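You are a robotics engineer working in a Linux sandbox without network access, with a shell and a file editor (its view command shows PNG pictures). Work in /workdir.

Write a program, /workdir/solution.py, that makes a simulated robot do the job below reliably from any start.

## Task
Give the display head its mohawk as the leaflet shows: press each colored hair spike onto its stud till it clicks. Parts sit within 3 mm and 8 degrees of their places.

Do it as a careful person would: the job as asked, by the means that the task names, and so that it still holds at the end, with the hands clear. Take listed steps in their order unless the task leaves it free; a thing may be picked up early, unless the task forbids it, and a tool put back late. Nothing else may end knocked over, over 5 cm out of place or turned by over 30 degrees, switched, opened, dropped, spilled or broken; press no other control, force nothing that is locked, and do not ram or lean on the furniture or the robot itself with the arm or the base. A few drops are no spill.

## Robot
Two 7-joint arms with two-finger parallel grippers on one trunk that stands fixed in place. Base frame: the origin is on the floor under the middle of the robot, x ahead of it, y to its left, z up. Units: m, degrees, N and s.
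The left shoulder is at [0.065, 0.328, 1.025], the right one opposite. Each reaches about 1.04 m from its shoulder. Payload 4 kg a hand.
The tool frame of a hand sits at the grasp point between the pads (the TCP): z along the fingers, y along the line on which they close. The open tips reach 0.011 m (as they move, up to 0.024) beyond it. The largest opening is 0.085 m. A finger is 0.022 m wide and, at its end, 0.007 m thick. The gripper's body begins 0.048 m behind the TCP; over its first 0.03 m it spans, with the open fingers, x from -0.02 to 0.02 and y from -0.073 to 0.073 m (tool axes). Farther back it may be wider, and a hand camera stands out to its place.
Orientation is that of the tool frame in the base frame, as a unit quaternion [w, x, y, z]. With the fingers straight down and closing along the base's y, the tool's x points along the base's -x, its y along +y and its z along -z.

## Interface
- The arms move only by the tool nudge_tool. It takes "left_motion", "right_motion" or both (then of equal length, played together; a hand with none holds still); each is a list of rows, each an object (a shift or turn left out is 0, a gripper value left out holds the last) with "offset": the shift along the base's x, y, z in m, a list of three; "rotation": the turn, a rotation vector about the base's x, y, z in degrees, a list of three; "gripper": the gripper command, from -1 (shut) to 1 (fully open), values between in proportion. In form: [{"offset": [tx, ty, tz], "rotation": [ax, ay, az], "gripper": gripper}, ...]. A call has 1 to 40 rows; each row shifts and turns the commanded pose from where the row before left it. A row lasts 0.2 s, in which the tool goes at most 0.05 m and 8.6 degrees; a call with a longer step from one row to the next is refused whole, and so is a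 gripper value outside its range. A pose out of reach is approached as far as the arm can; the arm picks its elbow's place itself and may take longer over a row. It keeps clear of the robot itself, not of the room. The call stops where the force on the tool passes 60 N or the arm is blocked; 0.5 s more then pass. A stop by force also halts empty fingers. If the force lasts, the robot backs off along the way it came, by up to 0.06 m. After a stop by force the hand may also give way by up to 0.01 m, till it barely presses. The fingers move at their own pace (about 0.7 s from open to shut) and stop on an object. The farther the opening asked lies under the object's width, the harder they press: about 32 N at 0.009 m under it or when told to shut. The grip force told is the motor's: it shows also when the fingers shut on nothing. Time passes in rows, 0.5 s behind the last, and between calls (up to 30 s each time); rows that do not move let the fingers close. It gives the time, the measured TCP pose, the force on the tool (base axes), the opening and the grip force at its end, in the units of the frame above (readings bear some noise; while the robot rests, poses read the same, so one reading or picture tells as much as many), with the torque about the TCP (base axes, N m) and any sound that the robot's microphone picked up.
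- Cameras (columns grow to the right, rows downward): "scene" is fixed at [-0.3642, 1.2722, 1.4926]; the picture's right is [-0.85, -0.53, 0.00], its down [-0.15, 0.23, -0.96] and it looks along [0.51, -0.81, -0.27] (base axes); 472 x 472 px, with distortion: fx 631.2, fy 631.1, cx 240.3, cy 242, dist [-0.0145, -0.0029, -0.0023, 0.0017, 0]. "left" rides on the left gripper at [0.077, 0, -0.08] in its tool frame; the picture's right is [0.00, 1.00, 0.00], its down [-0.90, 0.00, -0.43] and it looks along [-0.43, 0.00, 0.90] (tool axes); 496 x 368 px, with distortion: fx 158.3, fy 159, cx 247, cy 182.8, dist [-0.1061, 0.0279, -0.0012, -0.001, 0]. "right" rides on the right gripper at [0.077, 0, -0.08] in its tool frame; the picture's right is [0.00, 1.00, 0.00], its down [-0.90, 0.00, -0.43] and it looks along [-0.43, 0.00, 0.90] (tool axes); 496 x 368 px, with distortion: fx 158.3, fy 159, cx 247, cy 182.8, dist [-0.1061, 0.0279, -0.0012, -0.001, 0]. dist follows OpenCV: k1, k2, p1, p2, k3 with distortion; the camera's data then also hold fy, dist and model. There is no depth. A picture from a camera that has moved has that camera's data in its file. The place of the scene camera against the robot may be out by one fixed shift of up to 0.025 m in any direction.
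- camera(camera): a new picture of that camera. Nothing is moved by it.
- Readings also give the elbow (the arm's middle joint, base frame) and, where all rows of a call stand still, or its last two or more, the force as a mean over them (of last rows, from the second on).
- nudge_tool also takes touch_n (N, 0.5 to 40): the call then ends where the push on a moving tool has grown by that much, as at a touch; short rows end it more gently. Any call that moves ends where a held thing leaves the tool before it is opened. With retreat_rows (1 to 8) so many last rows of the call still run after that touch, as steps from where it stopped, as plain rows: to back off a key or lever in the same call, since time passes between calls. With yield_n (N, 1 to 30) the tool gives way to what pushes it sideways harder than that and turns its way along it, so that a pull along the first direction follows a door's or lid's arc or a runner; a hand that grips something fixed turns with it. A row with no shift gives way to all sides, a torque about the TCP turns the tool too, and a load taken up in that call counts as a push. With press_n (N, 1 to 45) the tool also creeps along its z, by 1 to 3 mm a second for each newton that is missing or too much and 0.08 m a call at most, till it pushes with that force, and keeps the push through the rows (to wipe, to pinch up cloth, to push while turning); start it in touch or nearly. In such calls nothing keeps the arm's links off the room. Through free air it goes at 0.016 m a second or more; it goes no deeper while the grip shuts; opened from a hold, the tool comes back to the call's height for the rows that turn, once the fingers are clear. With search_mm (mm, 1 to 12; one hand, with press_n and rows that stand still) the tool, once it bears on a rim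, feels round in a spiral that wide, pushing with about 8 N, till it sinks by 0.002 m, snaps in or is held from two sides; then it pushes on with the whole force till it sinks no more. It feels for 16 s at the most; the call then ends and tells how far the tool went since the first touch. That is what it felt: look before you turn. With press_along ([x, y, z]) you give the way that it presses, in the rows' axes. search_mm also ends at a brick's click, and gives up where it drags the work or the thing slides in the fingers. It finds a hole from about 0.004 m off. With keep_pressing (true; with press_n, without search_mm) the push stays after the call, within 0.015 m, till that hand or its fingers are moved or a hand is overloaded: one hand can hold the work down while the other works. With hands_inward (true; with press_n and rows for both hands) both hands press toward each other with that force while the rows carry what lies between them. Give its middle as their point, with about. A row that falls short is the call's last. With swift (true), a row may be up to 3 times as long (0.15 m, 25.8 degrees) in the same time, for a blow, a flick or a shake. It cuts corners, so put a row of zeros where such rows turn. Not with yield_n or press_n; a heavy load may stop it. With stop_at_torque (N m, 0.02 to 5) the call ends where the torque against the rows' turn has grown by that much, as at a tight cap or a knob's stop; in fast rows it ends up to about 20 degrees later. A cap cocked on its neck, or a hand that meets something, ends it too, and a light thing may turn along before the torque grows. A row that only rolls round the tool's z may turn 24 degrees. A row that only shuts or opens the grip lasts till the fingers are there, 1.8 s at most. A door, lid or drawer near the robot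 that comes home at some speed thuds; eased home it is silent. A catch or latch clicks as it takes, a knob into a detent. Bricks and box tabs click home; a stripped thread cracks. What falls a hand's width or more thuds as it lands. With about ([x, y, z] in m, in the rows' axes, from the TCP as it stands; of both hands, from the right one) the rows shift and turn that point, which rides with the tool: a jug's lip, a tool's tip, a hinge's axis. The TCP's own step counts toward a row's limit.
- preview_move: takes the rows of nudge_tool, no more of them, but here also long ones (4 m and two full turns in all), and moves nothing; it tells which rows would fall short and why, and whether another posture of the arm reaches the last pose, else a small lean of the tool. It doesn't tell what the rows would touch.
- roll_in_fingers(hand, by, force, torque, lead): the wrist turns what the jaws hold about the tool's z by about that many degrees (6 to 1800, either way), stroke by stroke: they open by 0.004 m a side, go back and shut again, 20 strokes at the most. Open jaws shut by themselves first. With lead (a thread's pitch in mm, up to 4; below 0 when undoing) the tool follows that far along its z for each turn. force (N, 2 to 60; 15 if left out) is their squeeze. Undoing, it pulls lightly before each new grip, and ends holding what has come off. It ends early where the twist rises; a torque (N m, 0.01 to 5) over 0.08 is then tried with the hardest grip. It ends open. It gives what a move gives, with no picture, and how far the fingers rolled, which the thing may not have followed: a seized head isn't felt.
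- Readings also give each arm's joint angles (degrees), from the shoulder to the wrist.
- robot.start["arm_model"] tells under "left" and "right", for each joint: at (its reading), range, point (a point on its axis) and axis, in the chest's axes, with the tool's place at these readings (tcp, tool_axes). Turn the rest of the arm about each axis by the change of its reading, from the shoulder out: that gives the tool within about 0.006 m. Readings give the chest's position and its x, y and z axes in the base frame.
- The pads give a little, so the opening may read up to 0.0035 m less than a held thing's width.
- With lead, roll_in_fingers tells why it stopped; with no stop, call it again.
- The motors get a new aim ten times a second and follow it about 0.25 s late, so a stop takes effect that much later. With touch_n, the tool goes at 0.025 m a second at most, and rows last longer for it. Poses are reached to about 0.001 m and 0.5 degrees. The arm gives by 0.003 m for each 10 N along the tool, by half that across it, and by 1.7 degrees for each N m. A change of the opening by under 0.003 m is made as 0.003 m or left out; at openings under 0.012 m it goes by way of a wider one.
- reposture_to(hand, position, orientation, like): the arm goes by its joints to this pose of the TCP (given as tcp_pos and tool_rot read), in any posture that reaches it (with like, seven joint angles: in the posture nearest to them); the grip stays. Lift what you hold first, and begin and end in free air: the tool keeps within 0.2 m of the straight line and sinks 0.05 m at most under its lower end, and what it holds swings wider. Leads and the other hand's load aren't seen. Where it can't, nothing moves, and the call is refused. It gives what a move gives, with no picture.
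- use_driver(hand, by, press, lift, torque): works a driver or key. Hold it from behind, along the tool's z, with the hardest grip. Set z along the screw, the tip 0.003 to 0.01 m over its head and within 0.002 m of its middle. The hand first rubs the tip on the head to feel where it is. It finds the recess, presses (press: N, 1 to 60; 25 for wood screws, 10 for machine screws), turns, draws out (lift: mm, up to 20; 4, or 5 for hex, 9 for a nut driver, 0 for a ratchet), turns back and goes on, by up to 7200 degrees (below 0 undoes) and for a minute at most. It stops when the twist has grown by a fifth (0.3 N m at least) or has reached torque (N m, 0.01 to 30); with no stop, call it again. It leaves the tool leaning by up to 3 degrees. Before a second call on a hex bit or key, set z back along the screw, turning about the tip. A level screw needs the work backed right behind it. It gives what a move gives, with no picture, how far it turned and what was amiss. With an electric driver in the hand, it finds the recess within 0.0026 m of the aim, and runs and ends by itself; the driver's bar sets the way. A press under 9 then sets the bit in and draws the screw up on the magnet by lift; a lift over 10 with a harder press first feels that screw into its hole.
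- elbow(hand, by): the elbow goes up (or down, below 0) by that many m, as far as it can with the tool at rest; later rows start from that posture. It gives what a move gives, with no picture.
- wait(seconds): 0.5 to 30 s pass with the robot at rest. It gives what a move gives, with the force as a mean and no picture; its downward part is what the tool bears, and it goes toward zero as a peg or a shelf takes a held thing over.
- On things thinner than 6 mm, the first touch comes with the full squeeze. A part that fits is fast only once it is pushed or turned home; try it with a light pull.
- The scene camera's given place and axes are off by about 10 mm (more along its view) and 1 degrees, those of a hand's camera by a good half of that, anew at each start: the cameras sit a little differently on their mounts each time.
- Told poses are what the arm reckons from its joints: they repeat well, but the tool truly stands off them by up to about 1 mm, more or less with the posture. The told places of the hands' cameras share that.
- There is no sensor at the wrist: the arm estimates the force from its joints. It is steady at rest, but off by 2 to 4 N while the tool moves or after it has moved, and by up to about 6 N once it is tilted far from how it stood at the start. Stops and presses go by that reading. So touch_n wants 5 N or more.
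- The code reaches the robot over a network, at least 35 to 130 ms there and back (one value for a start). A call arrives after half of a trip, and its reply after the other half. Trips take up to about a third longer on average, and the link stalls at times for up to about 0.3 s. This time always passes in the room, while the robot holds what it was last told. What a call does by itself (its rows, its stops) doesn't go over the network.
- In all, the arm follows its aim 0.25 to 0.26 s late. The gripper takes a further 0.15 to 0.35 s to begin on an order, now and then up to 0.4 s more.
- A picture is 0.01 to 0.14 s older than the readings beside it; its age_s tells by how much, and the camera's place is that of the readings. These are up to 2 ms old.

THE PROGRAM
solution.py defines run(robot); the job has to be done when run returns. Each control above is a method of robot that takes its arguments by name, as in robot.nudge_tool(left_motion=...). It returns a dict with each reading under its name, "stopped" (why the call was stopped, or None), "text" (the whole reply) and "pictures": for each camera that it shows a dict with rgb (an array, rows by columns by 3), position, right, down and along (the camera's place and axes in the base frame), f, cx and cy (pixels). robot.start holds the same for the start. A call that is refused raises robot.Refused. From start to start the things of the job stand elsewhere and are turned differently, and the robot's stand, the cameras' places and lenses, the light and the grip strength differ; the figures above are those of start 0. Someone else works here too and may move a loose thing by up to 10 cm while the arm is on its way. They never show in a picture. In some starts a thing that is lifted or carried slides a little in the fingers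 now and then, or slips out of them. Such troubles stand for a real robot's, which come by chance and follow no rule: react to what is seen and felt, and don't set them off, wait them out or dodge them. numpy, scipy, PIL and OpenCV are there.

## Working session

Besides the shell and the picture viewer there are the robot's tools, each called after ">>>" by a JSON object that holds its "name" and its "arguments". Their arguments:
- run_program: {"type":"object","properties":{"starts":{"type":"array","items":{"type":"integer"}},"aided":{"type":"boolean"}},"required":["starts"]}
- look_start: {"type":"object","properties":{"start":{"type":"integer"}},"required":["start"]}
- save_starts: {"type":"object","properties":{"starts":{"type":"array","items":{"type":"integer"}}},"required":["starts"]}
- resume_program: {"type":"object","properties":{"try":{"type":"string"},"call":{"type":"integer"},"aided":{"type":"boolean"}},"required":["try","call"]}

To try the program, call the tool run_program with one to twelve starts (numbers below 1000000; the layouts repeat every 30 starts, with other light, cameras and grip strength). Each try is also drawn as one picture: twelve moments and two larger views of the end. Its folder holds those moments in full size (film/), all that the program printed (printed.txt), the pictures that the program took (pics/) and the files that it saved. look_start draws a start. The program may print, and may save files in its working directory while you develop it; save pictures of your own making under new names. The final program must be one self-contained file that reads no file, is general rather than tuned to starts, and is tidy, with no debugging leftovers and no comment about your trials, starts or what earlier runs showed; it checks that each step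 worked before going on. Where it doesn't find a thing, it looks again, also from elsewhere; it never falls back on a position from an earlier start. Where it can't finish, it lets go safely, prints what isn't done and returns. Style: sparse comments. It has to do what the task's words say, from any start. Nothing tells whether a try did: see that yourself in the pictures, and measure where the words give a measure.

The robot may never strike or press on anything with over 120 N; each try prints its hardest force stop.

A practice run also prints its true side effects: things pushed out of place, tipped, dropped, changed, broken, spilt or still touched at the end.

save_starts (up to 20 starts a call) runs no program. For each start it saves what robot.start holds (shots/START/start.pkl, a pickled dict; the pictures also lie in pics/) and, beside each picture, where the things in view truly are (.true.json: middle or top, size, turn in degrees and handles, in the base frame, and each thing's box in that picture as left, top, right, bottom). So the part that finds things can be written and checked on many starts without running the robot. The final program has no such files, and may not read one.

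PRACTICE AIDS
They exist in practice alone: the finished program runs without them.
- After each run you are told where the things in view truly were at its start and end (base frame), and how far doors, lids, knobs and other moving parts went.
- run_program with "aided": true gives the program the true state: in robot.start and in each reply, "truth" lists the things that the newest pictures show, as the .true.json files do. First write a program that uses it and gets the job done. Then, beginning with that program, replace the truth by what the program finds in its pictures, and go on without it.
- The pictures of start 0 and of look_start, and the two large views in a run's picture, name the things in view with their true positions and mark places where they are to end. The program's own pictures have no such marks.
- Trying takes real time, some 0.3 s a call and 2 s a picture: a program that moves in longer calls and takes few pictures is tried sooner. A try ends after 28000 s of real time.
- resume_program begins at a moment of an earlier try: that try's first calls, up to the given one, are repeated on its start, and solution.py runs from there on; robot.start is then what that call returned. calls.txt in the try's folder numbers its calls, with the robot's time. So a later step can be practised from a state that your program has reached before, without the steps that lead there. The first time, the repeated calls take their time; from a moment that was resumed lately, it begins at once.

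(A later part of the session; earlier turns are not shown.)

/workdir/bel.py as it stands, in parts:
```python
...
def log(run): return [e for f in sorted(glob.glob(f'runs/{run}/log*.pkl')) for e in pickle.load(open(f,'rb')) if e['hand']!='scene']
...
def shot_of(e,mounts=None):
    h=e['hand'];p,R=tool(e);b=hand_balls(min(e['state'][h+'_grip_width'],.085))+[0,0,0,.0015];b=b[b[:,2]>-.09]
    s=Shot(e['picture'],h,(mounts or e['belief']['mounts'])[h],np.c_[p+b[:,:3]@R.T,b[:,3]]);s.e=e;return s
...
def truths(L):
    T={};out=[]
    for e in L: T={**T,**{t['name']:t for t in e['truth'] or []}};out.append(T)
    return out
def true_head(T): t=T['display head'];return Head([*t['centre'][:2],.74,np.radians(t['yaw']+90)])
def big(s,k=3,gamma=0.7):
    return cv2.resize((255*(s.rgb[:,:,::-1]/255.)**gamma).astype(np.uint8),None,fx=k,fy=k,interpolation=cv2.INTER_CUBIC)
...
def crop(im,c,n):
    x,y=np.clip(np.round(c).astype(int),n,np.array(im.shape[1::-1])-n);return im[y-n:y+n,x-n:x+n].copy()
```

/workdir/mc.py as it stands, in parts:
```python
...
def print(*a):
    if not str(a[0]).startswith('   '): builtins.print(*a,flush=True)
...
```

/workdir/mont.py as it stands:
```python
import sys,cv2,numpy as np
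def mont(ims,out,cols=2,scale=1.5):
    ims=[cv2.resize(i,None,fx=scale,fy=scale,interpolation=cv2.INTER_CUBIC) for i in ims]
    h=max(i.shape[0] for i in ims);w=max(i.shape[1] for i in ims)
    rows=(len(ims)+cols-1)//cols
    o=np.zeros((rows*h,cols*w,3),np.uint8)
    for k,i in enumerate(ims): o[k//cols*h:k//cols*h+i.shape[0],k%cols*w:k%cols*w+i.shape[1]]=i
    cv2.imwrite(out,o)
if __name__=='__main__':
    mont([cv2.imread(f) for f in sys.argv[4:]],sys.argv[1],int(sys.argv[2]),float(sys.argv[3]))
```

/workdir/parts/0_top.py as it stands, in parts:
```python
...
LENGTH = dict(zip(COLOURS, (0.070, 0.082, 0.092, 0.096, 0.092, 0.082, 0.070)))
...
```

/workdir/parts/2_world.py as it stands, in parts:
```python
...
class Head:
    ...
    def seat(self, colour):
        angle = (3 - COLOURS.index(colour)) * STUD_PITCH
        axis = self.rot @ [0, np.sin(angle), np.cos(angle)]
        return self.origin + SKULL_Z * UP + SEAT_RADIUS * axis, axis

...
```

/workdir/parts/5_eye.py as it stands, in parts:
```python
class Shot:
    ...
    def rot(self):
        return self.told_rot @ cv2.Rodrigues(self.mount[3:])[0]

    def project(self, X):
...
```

```bash
cd /workdir && cat runs/019_start16/debug.txt | cut -c1-220 | head -330
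```

```text
   T MOVED display head [-93.   8.   0.] 0 51.6 survey
   calibrated left 1963 [ 2.4  1.7 -6.6 -4.  -5.   5. ]
   calibrated right 1439 [  4.   -1.2 -14.2 -13.2  -1.3   6.9]
   order ('purple', 'green', 'red') [1.29, 1.17, 0.64]
204.0 fetch purple right [35. 24. 12.] [-0.2  1.   0. ] 0.04 [  28.   64.    0.   39.   34.   86. -107.]
   refine [-3.2  3.3 -0. ] 1.0 31 0.95
   refine [-3.1  3.1  0. ] 1.0 73 1.0
   refine [-3.1  3.2  0. ] 1.0 132 1.0
   shut 0.0237
       226.9 nudge_tool ['stopped in row 7 (right hand): the held thing left the tool; the commanded pose is now the measured one']
Setback: the purple spike slipped out
   T MOVED purple hair spike [  0. -61. -25.] 94 241.5 search
   order ('green', 'purple', 'red') [0.67, 10.29, 0.64]
295.1 fetch green right [45. 24. 12.] [-0.9  0.5 -0. ] 0.04 [  63.   56.    0.   65. -130.  -67.   69.]
   refine [-2.8 -1.4 -0. ] 1.0 33 1.0
   refine [-2.7 -1.5 -0. ] 1.0 77 0.99
   refine [-2.2 -1.6  0. ] 0.97 140 1.0
   shut 0.0237
330.8 mount green right [45. 24. 12.] [-1.   0.1 -0.1] 0.028 [  70.   45.    0.   75. -122.  -83.   99.]
   T in hand [1.  0.3 1.9] tilt 34 33.9
   cap [-1.  -0.1  0. ] 1.0 67
   in hand [ 1.1  0.7 -1.5] 0.64 0.0237
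   T in hand [1.4 0.5 2.2] tilt 34 34.0
   in hand [ 1.1  1.  -1.8] 0.65 0.0237
   cap [-2.  -0.3  0. ] 0.98 58
      down pos [ 0.1 -0.3  1.4] F [ 2.6 -1.5 10.3] 23.7
      press pos [-0.  -0.3  1.3] F [ 1.4 -1.8 14.4] 23.7
       345.1 nudge_tool ['heard: snap']
      press pos [ 0.4 -0.4  0.2] F [ 0.4 -1.3 17.5] 23.7
      relaxed pos [ 0.7 -0.2  0.3] F [-0.1 -2.6  2.7] 23.7
   order ('purple', 'red') [10.28, 0.64]
362.9 fetch red right [35. 38. 12.] [-0.9 -0.5 -0. ] 0.04 [ 20.  41.  38.  97. -76.  47.  96.]
   refine [-3.   1.9 -0. ] 1.0 30 0.96
   refine [-3.1  1.5  0. ] 1.0 72 1.0
   refine [-2.8  1.3  0. ] 0.93 127 1.0
   shut 0.022
392.0 mount red right [35. 38. 12.] [-0.2 -0.9  0.3] 0.028 [ 32.  25.   0.  77. -14.  65.  59.]
   T in hand [1.4 1.8 0.6] tilt 17 17.1
   cap [ 0.6 -2.5  0. ] 1.0 53
   in hand [-0.5  0.2  1.6] 0.71 0.022
   T in hand [1.8 1.2 1.5] tilt 17 16.8
   in hand [0.4 0.3 0.2] 0.84 0.022
   cap [-0.3 -2.3  0. ] 1.0 68
      down pos [-0.1  0.   1.3] F [-1.  -0.1  6.5] 22.0
      press pos [0.1 0.2 1.3] F [-1.9 -0.8 11.6] 22.0
      press pos [-0.2  0.2  1.1] F [-0.9 -0.9 15.7] 22.0
      press pos [-0.4  0.1  0.9] F [ 0.  -0.9 19. ] 22.0
       411.5 nudge_tool ['heard: snap']
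      press pos [-0.4  0.  -0. ] F [-0.2 -1.5 21.8] 22.0
      relaxed pos [0.1 0.4 0.2] F [ 0.4  2.  -1.3] 22.0
   order ('purple',) [10.29]
442.6 fetch purple right [80.  30.  19.3] [-0.2 -0.   1. ] 0.04 [ -1.  50.  -0.  62. -18.  62. -70.]
   refine [-1.4  2.4 -1.5] 0.97 69 1.0
   refine [-1.5  3.3 -2.6] 1.0 151 1.0
   refine [-1.3  1.5  0.2] 1.0 255 1.0
   shut 0.022
466.8 set_down purple right [80.  30.  19.3] [0. 0. 1.] 0.04 [  3.  52.  -0.  57. -15.  72. -83.]
   T in hand [-0.9 -0.9  4. ] tilt 98 94.0
   in hand [-0.3  0.9 -0. ] 1.0 0.022
       473.6 nudge_tool ['stopped in row 17 (right hand): the held thing left the tool; the commanded pose is now the measured one']
Setback: the purple spike slipped out
   T MOVED purple hair spike [  -2.   -6. -107.] 94 489.8 search
   order ('purple',) [10.29]
531.3 fetch purple right [68.  34.2 20.9] [-0.2 -0.   1. ] 0.04 [ -5.  51.  -0.  66. -31.  67. -56.]
   refine [-1.3  1.6 -2.1] 1.0 70 0.99
   refine [-1.3  1.9 -1.7] 1.0 148 1.0
   refine [-1.2 -0.3  1. ] 0.99 235 0.98
Setback: not where expected: purple
   T MOVED purple hair spike [ 3. 12.  0.] 93 569.5 search
   order ('purple',) [10.29]
613.4 fetch purple right [58.  20.8 22.6] [0. 0. 1.] 0.04 [ -6.  56.   0.  58. -37.  76. -68.]
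   refine [ 0.4  0.8 -1.7] 0.99 81 1.0
   refine [ 0.4  0.3 -0.5] 0.99 165 1.0
   refine [ 0.2 -0.6  0.9] 0.96 248 0.97
   shut 0.0216
639.8 set_down purple right [58.  20.8 22.6] [-0.9  0.3  0. ] 0.04 [  68.   59.    0.   70.   68.   65. -122.]
   T in hand [-3.2  0.2  6.8] tilt 1 0.1
   in hand [-2.9  0.5  1.2] 0.84 0.0216
       657.2 nudge_tool ["stopped in row 9 (right hand): the force on the tool changed by as much as was asked; the commanded pose now lies on the row's line, as far along as the tool got"]
   touched down [-0.5  0.2  6.7] [3.7 0.9 2.9]
   order ('purple',) [1.61]
   T MOVED purple hair spike [  -1.    0. -104.] 0 690.4 inspect
690.4 fetch purple left [25. 38. 12.] [-0.8  0.6  0. ] 0.04 [-30.  49. -74. 109.  70.  45. -40.]
   refine [ 1.9 -1.1 -0. ] 1.0 31 1.0
   refine [ 2.  -1.2 -0. ] 1.0 74 1.0
   refine [ 2.1 -1.2 -0. ] 0.97 138 1.0
   shut 0.0224
714.3 mount purple left [25. 38. 12.] [-0.  -0.6  0.8] 0.028 [ -24.   29.  -51.   98.   -1.   51. -116.]
   T in hand [ 0.3  0.5 -0.2] tilt 51 51.1
   cap [-0.7 -0.3 -0. ] 1.0 40
   in hand [-0.4 -0.4  0.9] 0.92 0.022
   T in hand [ 0.1  0.2 -0.5] tilt 51 50.9
   in hand [-0.8  0.2  1. ] 0.85 0.022
   cap [-0.  -0.7 -0. ] 0.94 52
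       731.1 nudge_tool ['heard: snap']
      down pos [ 0.1 -0.1 -0.8] F [-2.  -0.6  9.1] 22.0
      relaxed pos [ 0.  -0.2 -0.8] F [1.8 0.5 1.6] 22.0
   order ('orange', 'pink', 'blue', 'yellow') [1.03, 0.71, 1.27, 1.89]
754.5 fetch orange left [45. 24. 12.] [-0.5  0.9 -0. ] 0.04 [ 21.  42.  38. 108. -91.  60. 128.]
   refine [-0.6 -3.1 -0. ] 1.0 33 0.97
   refine [-0.7 -2.9 -0. ] 1.0 78 1.0
   refine [-0.9 -2.9 -0. ] 1.0 143 1.0
   shut 0.0239
789.0 mount orange left [45. 24. 12.] [-0.6  0.5  0.6] 0.028 [71. 52. 30. 49.  7. 80.  3.]
       798.4 reposture_to ['heard: thud, thud', 'stopped (left hand): the held thing left the tool; the commanded pose is now the measured one']
Setback: the orange spike slipped out
   T MOVED orange hair spike [-120. -354.  -25.] 94 816.5 search
   order ('blue', 'pink', 'yellow', 'orange') [0.77, 0.99, 1.89, 10.19]
860.9 fetch blue left [45. 24. 12.] [-0.  1. -0.] 0.04 [ -1.  46.   0.  88. -56.  58. 122.]
   refine [-0.4 -0.2 -0. ] 1.0 35 1.0
   refine [-0.4 -0.2 -0. ] 1.0 83 1.0
   refine [-0.4 -0.4  0. ] 1.0 159 0.99
   shut 0.0239
897.4 mount blue left [45. 24. 12.] [-0.5  0.8  0.3] 0.028 [42. 19. -0. 94.  0. 35. 16.]
   T in hand [ 0.3 -0.5  0.2] tilt 17 17.0
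   cap [-0.7 -1.1 -0. ] 1.0 63
   in hand [0. 0. 1.] 0.99 0.0239
   T in hand [-0.5 -0.3  0.4] tilt 17 17.0
   in hand [-0.1 -0.2  0.2] 0.99 0.0239
   cap [-0.4 -0.8 -0. ] 1.0 63
      down pos [ 0.4 -0.1  1. ] F [ 0.5 -1.1  8.3] 23.9
      press pos [ 0.5 -0.2  0.8] F [-0.  -0.3 12.2] 23.9
      press pos [ 0.4 -0.2  0.7] F [ 0.6  0.3 15.5] 23.9
      press pos [ 0.5 -0.1  0.6] F [-2.2  1.5 20.2] 23.9
       921.8 nudge_tool ['heard: snap']
      press pos [ 0.2  0.4 -0.4] F [-0.4  2.2 22.7] 23.9
      relaxed pos [ 0.5 -0.1 -0.1] F [ 2.2 -3.1  1. ] 23.9
   order ('pink', 'yellow', 'orange') [0.99, 1.89, 10.19]
952.7 fetch pink right [35. 24. 12.] [ 0.2 -1.  -0. ] 0.04 [ -5.  48.   0.  75. -34.  74. 125.]
   refine [ 0.5  1.1 -0. ] 1.0 32 1.0
   refine [0.4 0.9 0. ] 1.0 75 1.0
   refine [0.7 0.7 0. ] 1.0 137 1.0
   shut 0.0239
986.4 mount pink right [35. 24. 12.] [-0.  -0.8 -0.6] 0.028 [-31.  46. -36.  97. -48.  66. 127.]
   T in hand [0.8 1.2 0.5] tilt 35 33.9
   cap [ 0.6 -1.   0. ] 1.0 71
   in hand [ 1.4  0.4 -1.7] 0.94 0.0237
   T in hand [0.6 1.  0.1] tilt 35 34.3
   in hand [ 1.4  0.1 -2.5] 0.96 0.0237
   cap [-0.2 -1.   0. ] 1.0 106
      down pos [ 0.1 -1.   0.5] F [-3.3 -0.4 12.9] 23.7
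      press pos [-0.  -1.1  0.4] F [-4.  -0.3 19.4] 23.7
       999.4 nudge_tool ['heard: snap']
      press pos [-0.4 -1.5 -0.6] F [-1.4 -0.3 23.1] 23.7
      relaxed pos [-0.2 -1.4 -0.6] F [-1.2  2.4  3.2] 23.7
   order ('yellow', 'orange') [1.89, 10.19]
1027.9 fetch yellow left [25. 46. 12.] [-0.8  0.6 -0. ] 0.04 [ 17.  50.  -0.  61. -10.  46.  23.]
   refine [ 0.2 -0.6 -0. ] 1.0 33 1.0
   refine [ 0.1 -0.6 -0. ] 1.0 80 1.0
   refine [ 0.1 -0.7 -0. ] 1.0 159 1.0
   shut 0.0209
1055.7 mount yellow left [25. 46. 12.] [0. 1. 0.] 0.028 [ 27.  24.   0.  79. -23.  65.  66.]
   T in hand [ 0.1 -0.3  0.1] tilt 0 0.2
   cap [-0.7 -1.  -0. ] 1.0 42
   in hand [-2.1 -0.2  2.3] 1.0 0.0209
   T in hand [-0.3 -0.6  0.1] tilt 1 0.4
   in hand [-1.8 -0.   1.7] 0.98 0.0209
   cap [-0.6 -0.7 -0. ] 1.0 85
      down pos [0.2 0.3 0.8] F [-1.6 -0.3  7.2] 20.9
      press pos [0.1 0.1 0.8] F [-1.9  1.1 12.5] 20.9
      press pos [-0.2  0.4  0.7] F [-0.2  0.9 17.2] 20.9
       1074.6 nudge_tool ['heard: snap']
      press pos [ 0.1  0.8 -0.3] F [-0.8  2.1 20.3] 20.9
      relaxed pos [ 0.4  0.6 -0.3] F [ 1.  -1.8 -0.1] 20.9
   order ('orange',) [10.19]
1100.3 fetch orange left [58.  20.8 22.6] [-0.1 -0.1  1. ] 0.04 [  40.   49.  -34.   86. -103.  -49.  -79.]
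   refine [ 1.3 -0.7 -3.7] 1.0 84 1.0
   refine [ 1.2 -0.7 -3. ] 1.0 173 1.0
   refine [ 1.  -0.6 -1.5] 0.96 268 0.99
   shut 0.0224
1130.1 set_down orange left [58.  20.8 22.6] [-1.   0.2  0. ] 0.04 [ 67.  53.   0.  83. -96. -49.  53.]
   T in hand [-1.5  0.8  1.3] tilt 3 0.1
   in hand [ 0.2  0.4 -1. ] 0.98 0.0224
       1149.0 nudge_tool ["stopped in row 15 (left hand): the force on the tool changed by as much as was asked; the commanded pose now lies on the row's line, as far along as the tool got"]
   touched down [ 1.6 -0.7  2.1] [ 1.1 -2.   3.1]
   order ('orange',) [0.86]
   T MOVED orange hair spike [   0.    1. -108.] 0 1182.1 inspect
1182.1 fetch orange right [35. 24. 12.] [-0. -1.  0.] 0.04 [ -6.  42.   0.  88. -39.  64. 123.]
   refine [-0.2 -1.1  0. ] 1.0 31 1.0
   refine [-0.1 -0.9  0. ] 1.0 73 1.0
   refine [-0.1 -1.   0. ] 1.0 131 1.0
   shut 0.0239
       1215.1 nudge_tool ['stopped in row 9 (right hand): the held thing left the tool; the commanded pose is now the measured one']
       1217.2 wait ['heard: thud, thud']
Setback: the orange spike slipped out
   T MOVED orange hair spike [-356.  107. -718.] 91 1239.8 search
   order ('orange',) [10.19]
1294.6 fetch orange left [125.   20.5  23.8] [0. 0. 1.] 0.04 [ 28.  48.  33.  70.  -9.  62. -69.]
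   refine [ 5.5 -3.5  0.1] 0.32 63 0.41
Setback: not where expected: orange
   order ('orange',) [10.19]
1439.3 fetch orange right [140.   27.6  31.7] [-0.4  0.2  0.9] 0.04 [ 59.  61.  28.  53. -26.  30.  47.]
   refine [3.8 0.6 0. ] 0.15 40 0.21
Setback: not where expected: orange
   order ('orange',) [10.19]
1525.5 fetch orange right [125.   23.7  27.4] [-0.3  0.2  0.9] 0.04 [ 56.  66.  27.  35. -19.  50.  28.]
Setback: not where expected: orange
   order ('orange',) [10.19]
1610.7 fetch orange left [140.   27.6  31.7] [-0.4  0.2  0.9] 0.04 [ -4.  43. -38. 101. -96. -55.  16.]
Setback: not where expected: orange
   order ('orange',) [10.19]
1785.5 fetch orange left [125.   20.5  23.8] [0. 0. 1.] 0.04 [ 29.  48.  33.  72.  -9.  60. -67.]
Setback: not where expected: orange
Not done: orange
time 1804.2 real 2632 cpu 205
```

```bash
cd /workdir && cat bel.py; cat lg.py; cat dev/9_log.py; cat parts/7_eyes.py
```

```text
import glob,pickle,time,sys,os,builtins
exec(''.join(open(f).read() for f in sorted(glob.glob('parts/[0-8]_*.py'))))
from mont import mont
np.set_printoptions(precision=2,suppress=True,linewidth=200)
def log(run): return [e for f in sorted(glob.glob(f'runs/{run}/log*.pkl')) for e in pickle.load(open(f,'rb')) if e['hand']!='scene']
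def world_of(e):
    b=e['belief'];w=World();w.head=b['head'] is not None and Head(b['head']) or None
    w.loose,w.placed,w.lost,w.sights,w.workspace=dict(b['loose']),set(b['placed']),set(b['lost']),b['sights'],b['workspace']
    return w
def start_of(run): return pickle.load(open(f'shots/{int(run.split("start")[1])%30}/start.pkl','rb'))
def tool(e):
    h,st=e['hand'],e['state'];return np.array(st[h+'_tcp_pos']),Rot.from_quat(np.roll(st[h+'_tool_rot'],-1)).as_matrix()
def shot_of(e,mounts=None):
    h=e['hand'];p,R=tool(e);b=hand_balls(min(e['state'][h+'_grip_width'],.085))+[0,0,0,.0015];b=b[b[:,2]>-.09]
    s=Shot(e['picture'],h,(mounts or e['belief']['mounts'])[h],np.c_[p+b[:,:3]@R.T,b[:,3]]);s.e=e;return s
def load_balls(e):
    l=e['belief']['load']
    if not l or l[0]!=e['hand']: return NOTHING
    p,R=tool(e);return spike_balls(l[1],p+R@l[3],R@l[4])
def truths(L):
    T={};out=[]
    for e in L: T={**T,**{t['name']:t for t in e['truth'] or []}};out.append(T)
    return out
def true_head(T): t=T['display head'];return Head([*t['centre'][:2],.74,np.radians(t['yaw']+90)])
def big(s,k=3,gamma=0.7):
    return cv2.resize((255*(s.rgb[:,:,::-1]/255.)**gamma).astype(np.uint8),None,fx=k,fy=k,interpolation=cv2.INTER_CUBIC)
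def dots(im,uv,k=3,col=(0,0,255),r=1):
    for a in np.reshape(uv,(-1,2)):
        if abs(a).max()<2000: cv2.circle(im,tuple(np.round((a+.5)*k-.5).astype(int)),r,col,-1)
def crop(im,c,n):
    x,y=np.clip(np.round(c).astype(int),n,np.array(im.shape[1::-1])-n);return im[y-n:y+n,x-n:x+n].copy()
import pickle,cv2,numpy as np,sys,glob
from mont import mont
def load(run):
    return [e for f in sorted(glob.glob(f'runs/{run}/log*.pkl')) for e in pickle.load(open(f,'rb')) if e['hand']!='scene']
def show(L,out='tmp/a.png',cols=4,scale=0.9):
    ims=[]
    for i,e in L:
        im=np.ascontiguousarray(e['picture']['rgb'][:,:,::-1]);cv2.putText(im,f"{i} {e['hand']} {e['tag']}",(5,360),0,0.5,(0,255,255));ims.append(im)
    mont(ims,out,cols,scale)
if __name__=='__main__':
    L=[(i,e) for i,e in enumerate(load(sys.argv[1])) if e['hand']!='scene']
    if len(sys.argv)>2: L=[x for x in L if eval(sys.argv[2],{'i':x[0],'tag':x[1]['tag'],'hand':x[1]['hand']})]
    show(L[:20],cols=4 if len(L)>9 else 3,scale=0.9 if len(L)>9 else 1.2)


import pickle, time, builtins, sys, traceback
np.set_printoptions(precision=1, suppress=True, linewidth=220)
DEBUG = []
def print(*a):
    if not DEBUG: DEBUG.append(open('debug.txt', 'w'))
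    builtins.print(*a, file=DEBUG[0], flush=True)
    if str(a[0]).startswith(('Done', 'Not done', 'Setback', 'CRASH')): builtins.print(*a)
def who():
    f, names = sys._getframe(), []
    while f:
        if isinstance(f.f_locals.get('self'), Job) and f.f_code.co_name not in ('work', 'advance', 'attempt', 'view', 'spot_head', 'deliver', 'take_next'):
            names.append((f.f_code.co_name, f.f_locals.get('colour', '')))
        f = f.f_back
    return ' '.join(names[0]).strip() if names else ''
class Logged:
    def __init__(self, robot):
        self.r, self.start, self.Refused = robot, robot.start, robot.Refused
        self.log, self.state, self.truth, self.job = [], robot.start, {}, None
        for c in ('left', 'right', 'scene'):
            if c in robot.start.get('pictures', {}): self.keep(c, robot.start, 'start')
    def keep(self, c, r, tag):
        job = self.job; w = job and job.world
        self.log.append(dict(tag=tag, hand=c, picture=r['pictures'][c], truth=r.get('truth'),
                             state={k: v for k, v in self.state.items() if k not in ('pictures', 'truth')},
                             belief=job and dict(head=w.head and w.head.pose, loose=dict(w.loose), placed=set(w.placed), lost=set(w.lost), sights=w.sights, workspace=w.workspace,
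                                                 load=job.bot.load and (job.bot.load.hand, job.bot.load.colour, job.bot.load.grasp, *job.bot.load.pose()), mounts={h: m.copy() for h, m in job.eyes.mounts.items()})))
        for t in r.get('truth') or []:
            old = self.truth.get(t['name']); self.truth[t['name']] = t
            held = job and job.bot.load and t['name'].startswith(job.bot.load.colour)
            if held:
                p, R = job.bot.pose(job.bot.load.hand); foot, axis = held_pose(job.bot.load.grasp)
                print('   T in hand', ((t['centre'] - p) @ R - foot - axis * LENGTH[job.bot.load.colour] / 2) * 1000, 'tilt', t['tilt'], np.degrees(np.arccos((R @ axis)[2].clip(-1, 1))).round(1))
            elif old and norm(np.subtract(t['centre'], old['centre'])) > 0.003 and not (job and t['name'].split()[0] in w.placed):
                print('   T MOVED', t['name'], np.subtract(t['centre'], old['centre']) * 1000, t['tilt'], self.state['time'], tag)
    def __getattr__(self, name):
        def call(**kw):
            r = getattr(self.r, name)(**kw)
            if name == 'camera': self.keep(kw['camera'], r, who())
            else:
                self.state = r
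                odd = [l for l in r['text'].split('\n') if l.startswith(('heard', 'stopped', 'the '))]
                if odd: print('      ', r['time'], name, odd)
            return r
        return call
real_run, real_init = run, Job.__init__
def logged_init(self, robot):
    real_init(self, robot); robot.job = self
Job.__init__ = logged_init
def run(robot):
    robot, t0 = Logged(robot), time.time()
    try: real_run(robot)
    except Exception: print('CRASH', traceback.format_exc())
    finally:
        print('time', robot.state['time'], 'real', round(time.time() - t0), 'cpu', round(time.process_time()))
        for i in range(0, len(robot.log), 50): pickle.dump(robot.log[i:i + 50], open(f'log{i // 50}.pkl', 'wb'))


class Eyes:
    """Keeps the world up to date from the hand cameras."""

    def __init__(self, bot, world):
        self.bot, self.world = bot, world
        self.mounts = {hand: np.zeros(6) for hand in SIDE}
        self.shots, self.sure_of_head = [], False
        for hand in SIDE:
            self.keep(hand, bot.state)

    def around(self, hand, balls):
        p, R = self.bot.pose(hand)
        return np.c_[p + balls[:, :3] @ R.T, balls[:, 3]]

    def keep(self, hand, reply):
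        fingers = hand_balls(self.bot.width(hand)) + [0, 0, 0, 0.0015]
        shot = Shot(reply["pictures"][hand], hand, self.mounts[hand], self.around(hand, fingers[fingers[:, 2] > -0.09]))
        self.shots = self.shots[-23:] + [shot]
        return shot

    def snap(self, hand):
        self.bot.wait(hand, 0.5)
        return self.keep(hand, self.bot.robot.camera(camera=hand))

    def cover(self, hand, without=None):
        return np.r_[self.world.balls(without), self.around(hand, self.bot.load_balls(hand))]

    def find_head(self, shot):
        known, cover = self.world.head, self.cover(shot.hand)
        return known and fit_key(shot, known, cover) or fit_key(shot, guess_head(shot), cover)

    def set_head(self, head):
        self.world.head = head
        self.world.fence()

    def calibrate(self, hand):
        """Find how the camera sits on this hand; gives the points in space that its pictures agree on."""
        ties = Ties([shot for shot in self.shots if shot.hand == hand])
        count = ties.calibrate()
        print('   calibrated', hand, count, self.mounts[hand] * 1000)  # DEV
        if count < 40:
            raise Setback(f"the {hand} camera's pictures do not agree")
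        return ties.points()

    def map_room(self, points):
        world = self.world
        points = np.unique(points[(points[:, 2] > TABLE + 0.012) & (points[:, 2] < TABLE + 0.35)], axis=0)
        points = points[(distance.cdist(points, points) < 0.015).sum(1) > 3]
        for head in [world.head, *filter(None, map(self.find_head, self.shots))]:
            points = points[head.distance(points) > 0.025]
        for colour, pose in world.spikes().items():
            points = points[spike_distance(points, colour, *pose) > 0.02]
        world.sights = points
        world.fence()

    def find_spikes(self):
        world = self.world
        for colour in sorted(world.lost):
            pose = find_spike(self.shots, colour, world.head, np.r_[world.head.balls(), world.balls()])
            if pose:
                world.lost.remove(colour)
                world.loose[colour] = pose
                if upright(pose[1]):
                    world.workspace = np.r_[world.workspace, [pose[0]]]
        world.fence()

    def score(self, shot, colour):
        """How well the picture shows a spike where it is thought to be; nan if that is hidden."""
        foot, axis = self.world.spikes()[colour]
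        cover = np.r_[self.world.head.balls(), self.cover(shot.hand, colour)]
        score, seen = agreement(shot, colour, foot[None], axis[None], cover)
        return score[0] if seen[0] >= 0.75 else np.nan

    def miss(self, colours):
        for colour in colours:
            self.world.lose(colour)
            self.shots = self.shots[-1:]
        if colours:
            raise Setback("not where expected: " + ", ".join(colours))

    def check(self, shot, frontal=False):
        """Compare a picture with what is known; tells whether it shows the key. Only frontal ones fix the head."""
        world = self.world
        head = self.find_head(shot)
        moved = head and head.apart(world.head) > 0.012
        if head and (moved or frontal):
            self.set_head(head)
            self.sure_of_head = frontal
        if moved:
            raise Setback("the head has moved")
        due = world.spikes() if head and frontal else world.loose
        self.miss([colour for colour in due if self.score(shot, colour) < 0.2])
        return bool(head)

    def look(self, hand):
        shot = self.snap(hand)
        self.check(shot)
        return shot

    def refine(self, shots, colour, planned):
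        """The pose of the spike that the hand is coming down to."""
        world = self.world
        cover = np.r_[world.head.balls(), world.balls(colour)]
        foot, axis = world.loose[colour]
        foot, axis, share, count = fit_spike(shots, colour, foot, axis, resting_slack(axis), cover)
        print('   refine', (foot - planned[0]) * 1000, round(share, 2), count, round(self.score(shots[-1], colour), 2))  # DEV
        if share > 0.4 and count > 20:
            world.loose[colour] = foot, axis
        elif self.score(shots[-1], colour) < 0.5:
            self.miss([colour])
        foot, axis = world.loose[colour]
        if norm(foot + 0.035 * axis - planned[0] - 0.035 * planned[1]) > 0.006:
            raise Setback(f"the {colour} spike has moved")
        return foot, axis

    def follow_load(self, shot):
        """Where the spike sits in the fingers. Seen end on, a slide along its axis does not show."""
        load = self.bot.load
        p, R = self.bot.pose(load.hand)
        foot, axis = held_pose(load.grasp)
        seen, _, share, _ = fit_spike([shot], load.colour, p + R @ foot, R @ axis, [0.003] * 3 + [1e-4] * 3, NOTHING)
        slide = (seen - p) @ R - foot
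        print('   in hand', slide * 1000, round(share, 2), self.bot.width(load.hand))  # DEV
        if share > 0.3:
            load.aside = slide - axis * (slide @ axis)

    def head_by_cap(self, shot, least_share):
        """The head as the cap's outline puts it, or None if that belies what is known of it."""
        known = self.world.head
        head, share, count = fit_cap(shot, known, self.cover(shot.hand))
        print('   cap', (head.origin - known.origin) @ known.rot * 1000, round(share, 2), count)  # DEV
        if count < 30:
            return known
        return head if share > least_share and head.apart(known) < 0.006 else None
```

View /workdir/runs/019_start15/film.png

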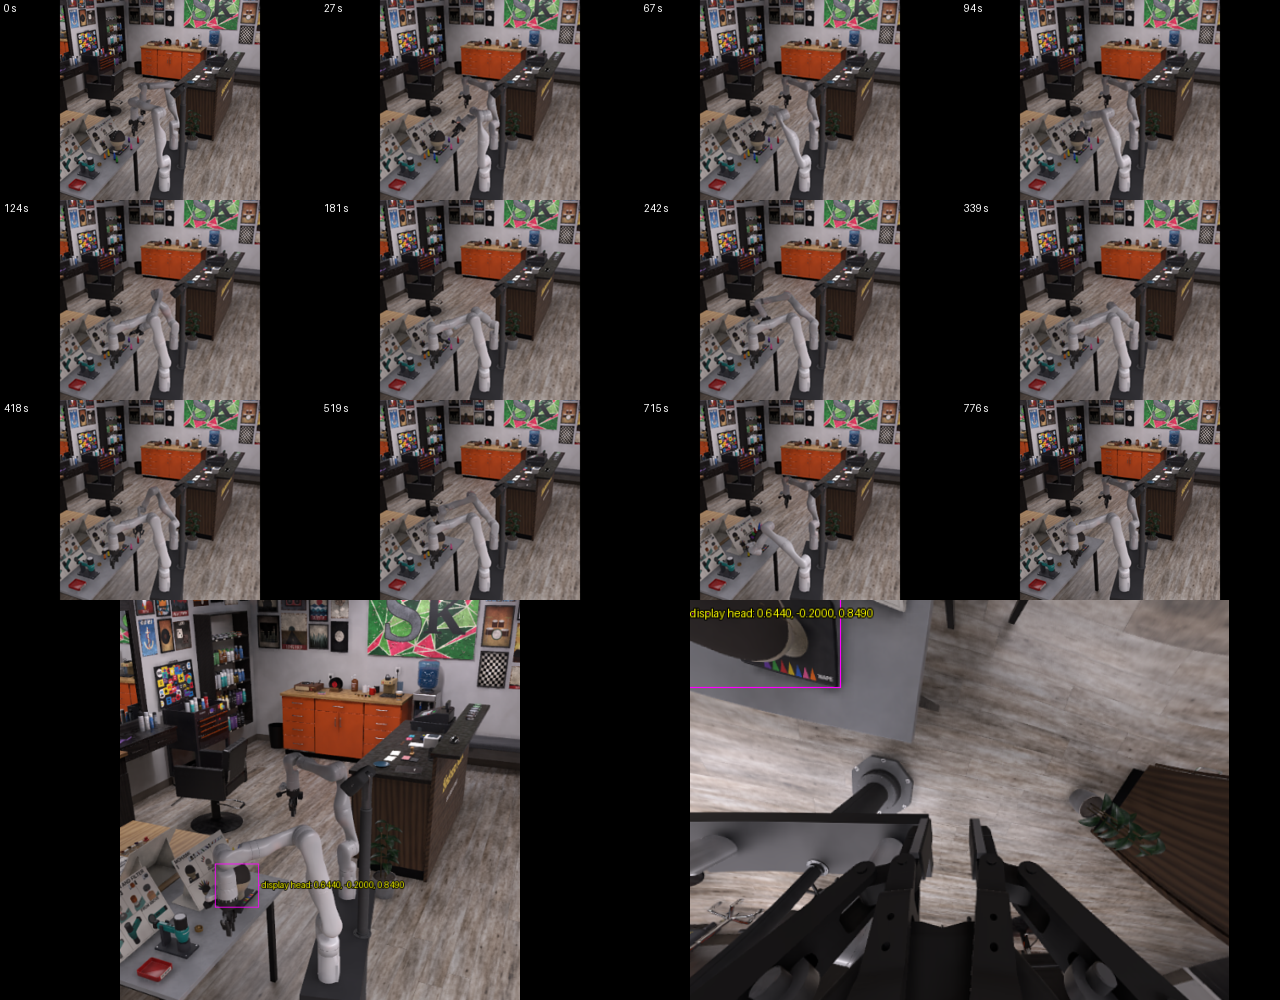

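```bash
cd /workdir && cat > tmp/t15.py <<'E'
from bel import *
run=sys.argv[1];col=sys.argv[2]
L=log(run);T=truths(L)
ims=[]
for i,(e,t) in enumerate(zip(L,T)):
    now=[x for x in e['truth'] or [] if x['name'].startswith(col)]
    if now and e['state']['time']>float(sys.argv[3]):
        h=true_head(t);foot,axis=h.seat(col)
        B=np.array([h.rot[:,0],np.cross(axis,h.rot[:,0]),axis])
        print(i,e['state']['time'],e['tag'],B@(np.array(now[0]['centre'])-foot-axis*LENGTH[col]/2)*1000,now[0]['tilt'],np.degrees(np.arccos(axis[2])).round(1),{k:v for k,v in now[0].items() if k in('centre','yaw','size')}, t['display head']['centre'],t['display head']['yaw'])
        s=shot_of(e);im=big(s)
        uv=s.project(np.array([now[0]['centre']]))
        uv=np.array(uv[0] if isinstance(uv,tuple) else uv).reshape(-1,2)[0]
        ims.append(crop(im,uv*3,200))
mont(ims[:12],'tmp/a.png',4,0.9)
E
PYTHONPATH=$PYTHONPATH:. python tmp/t15.py 019_start15 blue 490
```

```text
39 493.7 reach blue [ -61.78  146.81 -271.45] 0 17.0 {'centre': [0.624, -0.012, 0.786], 'size': [0.024, 0.024, 0.092], 'yaw': -100.0} [0.644, -0.2, 0.849] -103.0
40 502.3 mount blue [-58.91   0.3   36.86] 22 17.0 {'centre': [0.575, -0.237, 1.038], 'size': [0.024, 0.024, 0.092], 'yaw': -138.0} [0.644, -0.2, 0.849] -103.0
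41 507.5 mount blue [ 2.1  -0.12 11.89] 24 17.0 {'centre': [0.636, -0.244, 1.014], 'size': [0.024, 0.024, 0.092], 'yaw': -148.0} [0.644, -0.2, 0.849] -103.0
42 551.9 inspect [ 0.15 -3.77  1.51] 23 17.0 {'centre': [0.634, -0.244, 1.003], 'size': [0.024, 0.024, 0.092], 'yaw': -150.0} [0.644, -0.2, 0.849] -103.0
43 560.0 reach orange [ 0.15 -3.77  1.51] 23 17.0 {'centre': [0.634, -0.244, 1.003], 'size': [0.024, 0.024, 0.092], 'yaw': -150.0} [0.644, -0.2, 0.849] -103.0
44 564.9 reach orange [ 0.15 -3.77  1.51] 23 17.0 {'centre': [0.634, -0.244, 1.003], 'size': [0.024, 0.024, 0.092], 'yaw': -150.0} [0.644, -0.2, 0.849] -103.0
45 570.2 reach orange [ 0.15 -3.77  1.51] 23 17.0 {'centre': [0.634, -0.244, 1.003], 'size': [0.024, 0.024, 0.092], 'yaw': -150.0} [0.644, -0.2, 0.849] -103.0
46 582.7 mount orange [ 0.15 -3.77  1.51] 23 17.0 {'centre': [0.634, -0.244, 1.003], 'size': [0.024, 0.024, 0.092], 'yaw': -150.0} [0.644, -0.2, 0.849] -103.0
47 588.3 mount orange [ 0.15 -3.77  1.51] 23 17.0 {'centre': [0.634, -0.244, 1.003], 'size': [0.024, 0.024, 0.092], 'yaw': -150.0} [0.644, -0.2, 0.849] -103.0
48 616.7 inspect [ 0.15 -3.77  1.51] 23 17.0 {'centre': [0.634, -0.244, 1.003], 'size': [0.024, 0.024, 0.092], 'yaw': -150.0} [0.644, -0.2, 0.849] -103.0
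49 628.3 reach pink [ 0.15 -3.77  1.51] 23 17.0 {'centre': [0.634, -0.244, 1.003], 'size': [0.024, 0.024, 0.092], 'yaw': -150.0} [0.644, -0.2, 0.849] -103.0
50 633.1 reach pink [ 0.15 -3.77  1.51] 23 17.0 {'centre': [0.634, -0.244, 1.003], 'size': [0.024, 0.024, 0.092], 'yaw': -150.0} [0.644, -0.2, 0.849] -103.0
51 637.4 reach pink [ 0.15 -3.77  1.51] 23 17.0 {'centre': [0.634, -0.244, 1.003], 'size': [0.024, 0.024, 0.092], 'yaw': -150.0} [0.644, -0.2, 0.849] -103.0
52 649.1 mount pink [ 0.15 -3.77  1.51] 23 17.0 {'centre': [0.634, -0.244, 1.003], 'size': [0.024, 0.024, 0.092], 'yaw': -150.0} [0.644, -0.2, 0.849] -103.0
53 654.1 mount pink [ 0.15 -3.77  1.51] 23 17.0 {'centre': [0.634, -0.244, 1.003], 'size': [0.024, 0.024, 0.092], 'yaw': -150.0} [0.644, -0.2, 0.849] -103.0
54 697.9 inspect [ 0.15 -3.77  1.51] 23 17.0 {'centre': [0.634, -0.244, 1.003], 'size': [0.024, 0.024, 0.092], 'yaw': -150.0} [0.644, -0.2, 0.849] -103.0
55 710.4 reach yellow [ 0.15 -3.77  1.51] 23 17.0 {'centre': [0.634, -0.244, 1.003], 'size': [0.024, 0.024, 0.092], 'yaw': -150.0} [0.644, -0.2, 0.849] -103.0
56 715.4 reach yellow [ 0.15 -3.77  1.51] 23 17.0 {'centre': [0.634, -0.244, 1.003], 'size': [0.024, 0.024, 0.092], 'yaw': -150.0} [0.644, -0.2, 0.849] -103.0
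57 719.6 reach yellow [ 0.15 -3.77  1.51] 23 17.0 {'centre': [0.634, -0.244, 1.003], 'size': [0.024, 0.024, 0.092], 'yaw': -150.0} [0.644, -0.2, 0.849] -103.0
58 734.5 mount yellow [ 0.15 -3.77  1.51] 23 17.0 {'centre': [0.634, -0.244, 1.003], 'size': [0.024, 0.024, 0.092], 'yaw': -150.0} [0.644, -0.2, 0.849] -103.0
59 739.4 mount yellow [ 0.15 -3.77  1.51] 23 17.0 {'centre': [0.634, -0.244, 1.003], 'size': [0.024, 0.024, 0.092], 'yaw': -150.0} [0.644, -0.2, 0.849] -103.0
60 763.3 inspect [ 0.15 -3.77  1.51] 23 17.0 {'centre': [0.634, -0.244, 1.003], 'size': [0.024, 0.024, 0.092], 'yaw': -150.0} [0.644, -0.2, 0.849] -103.0
```

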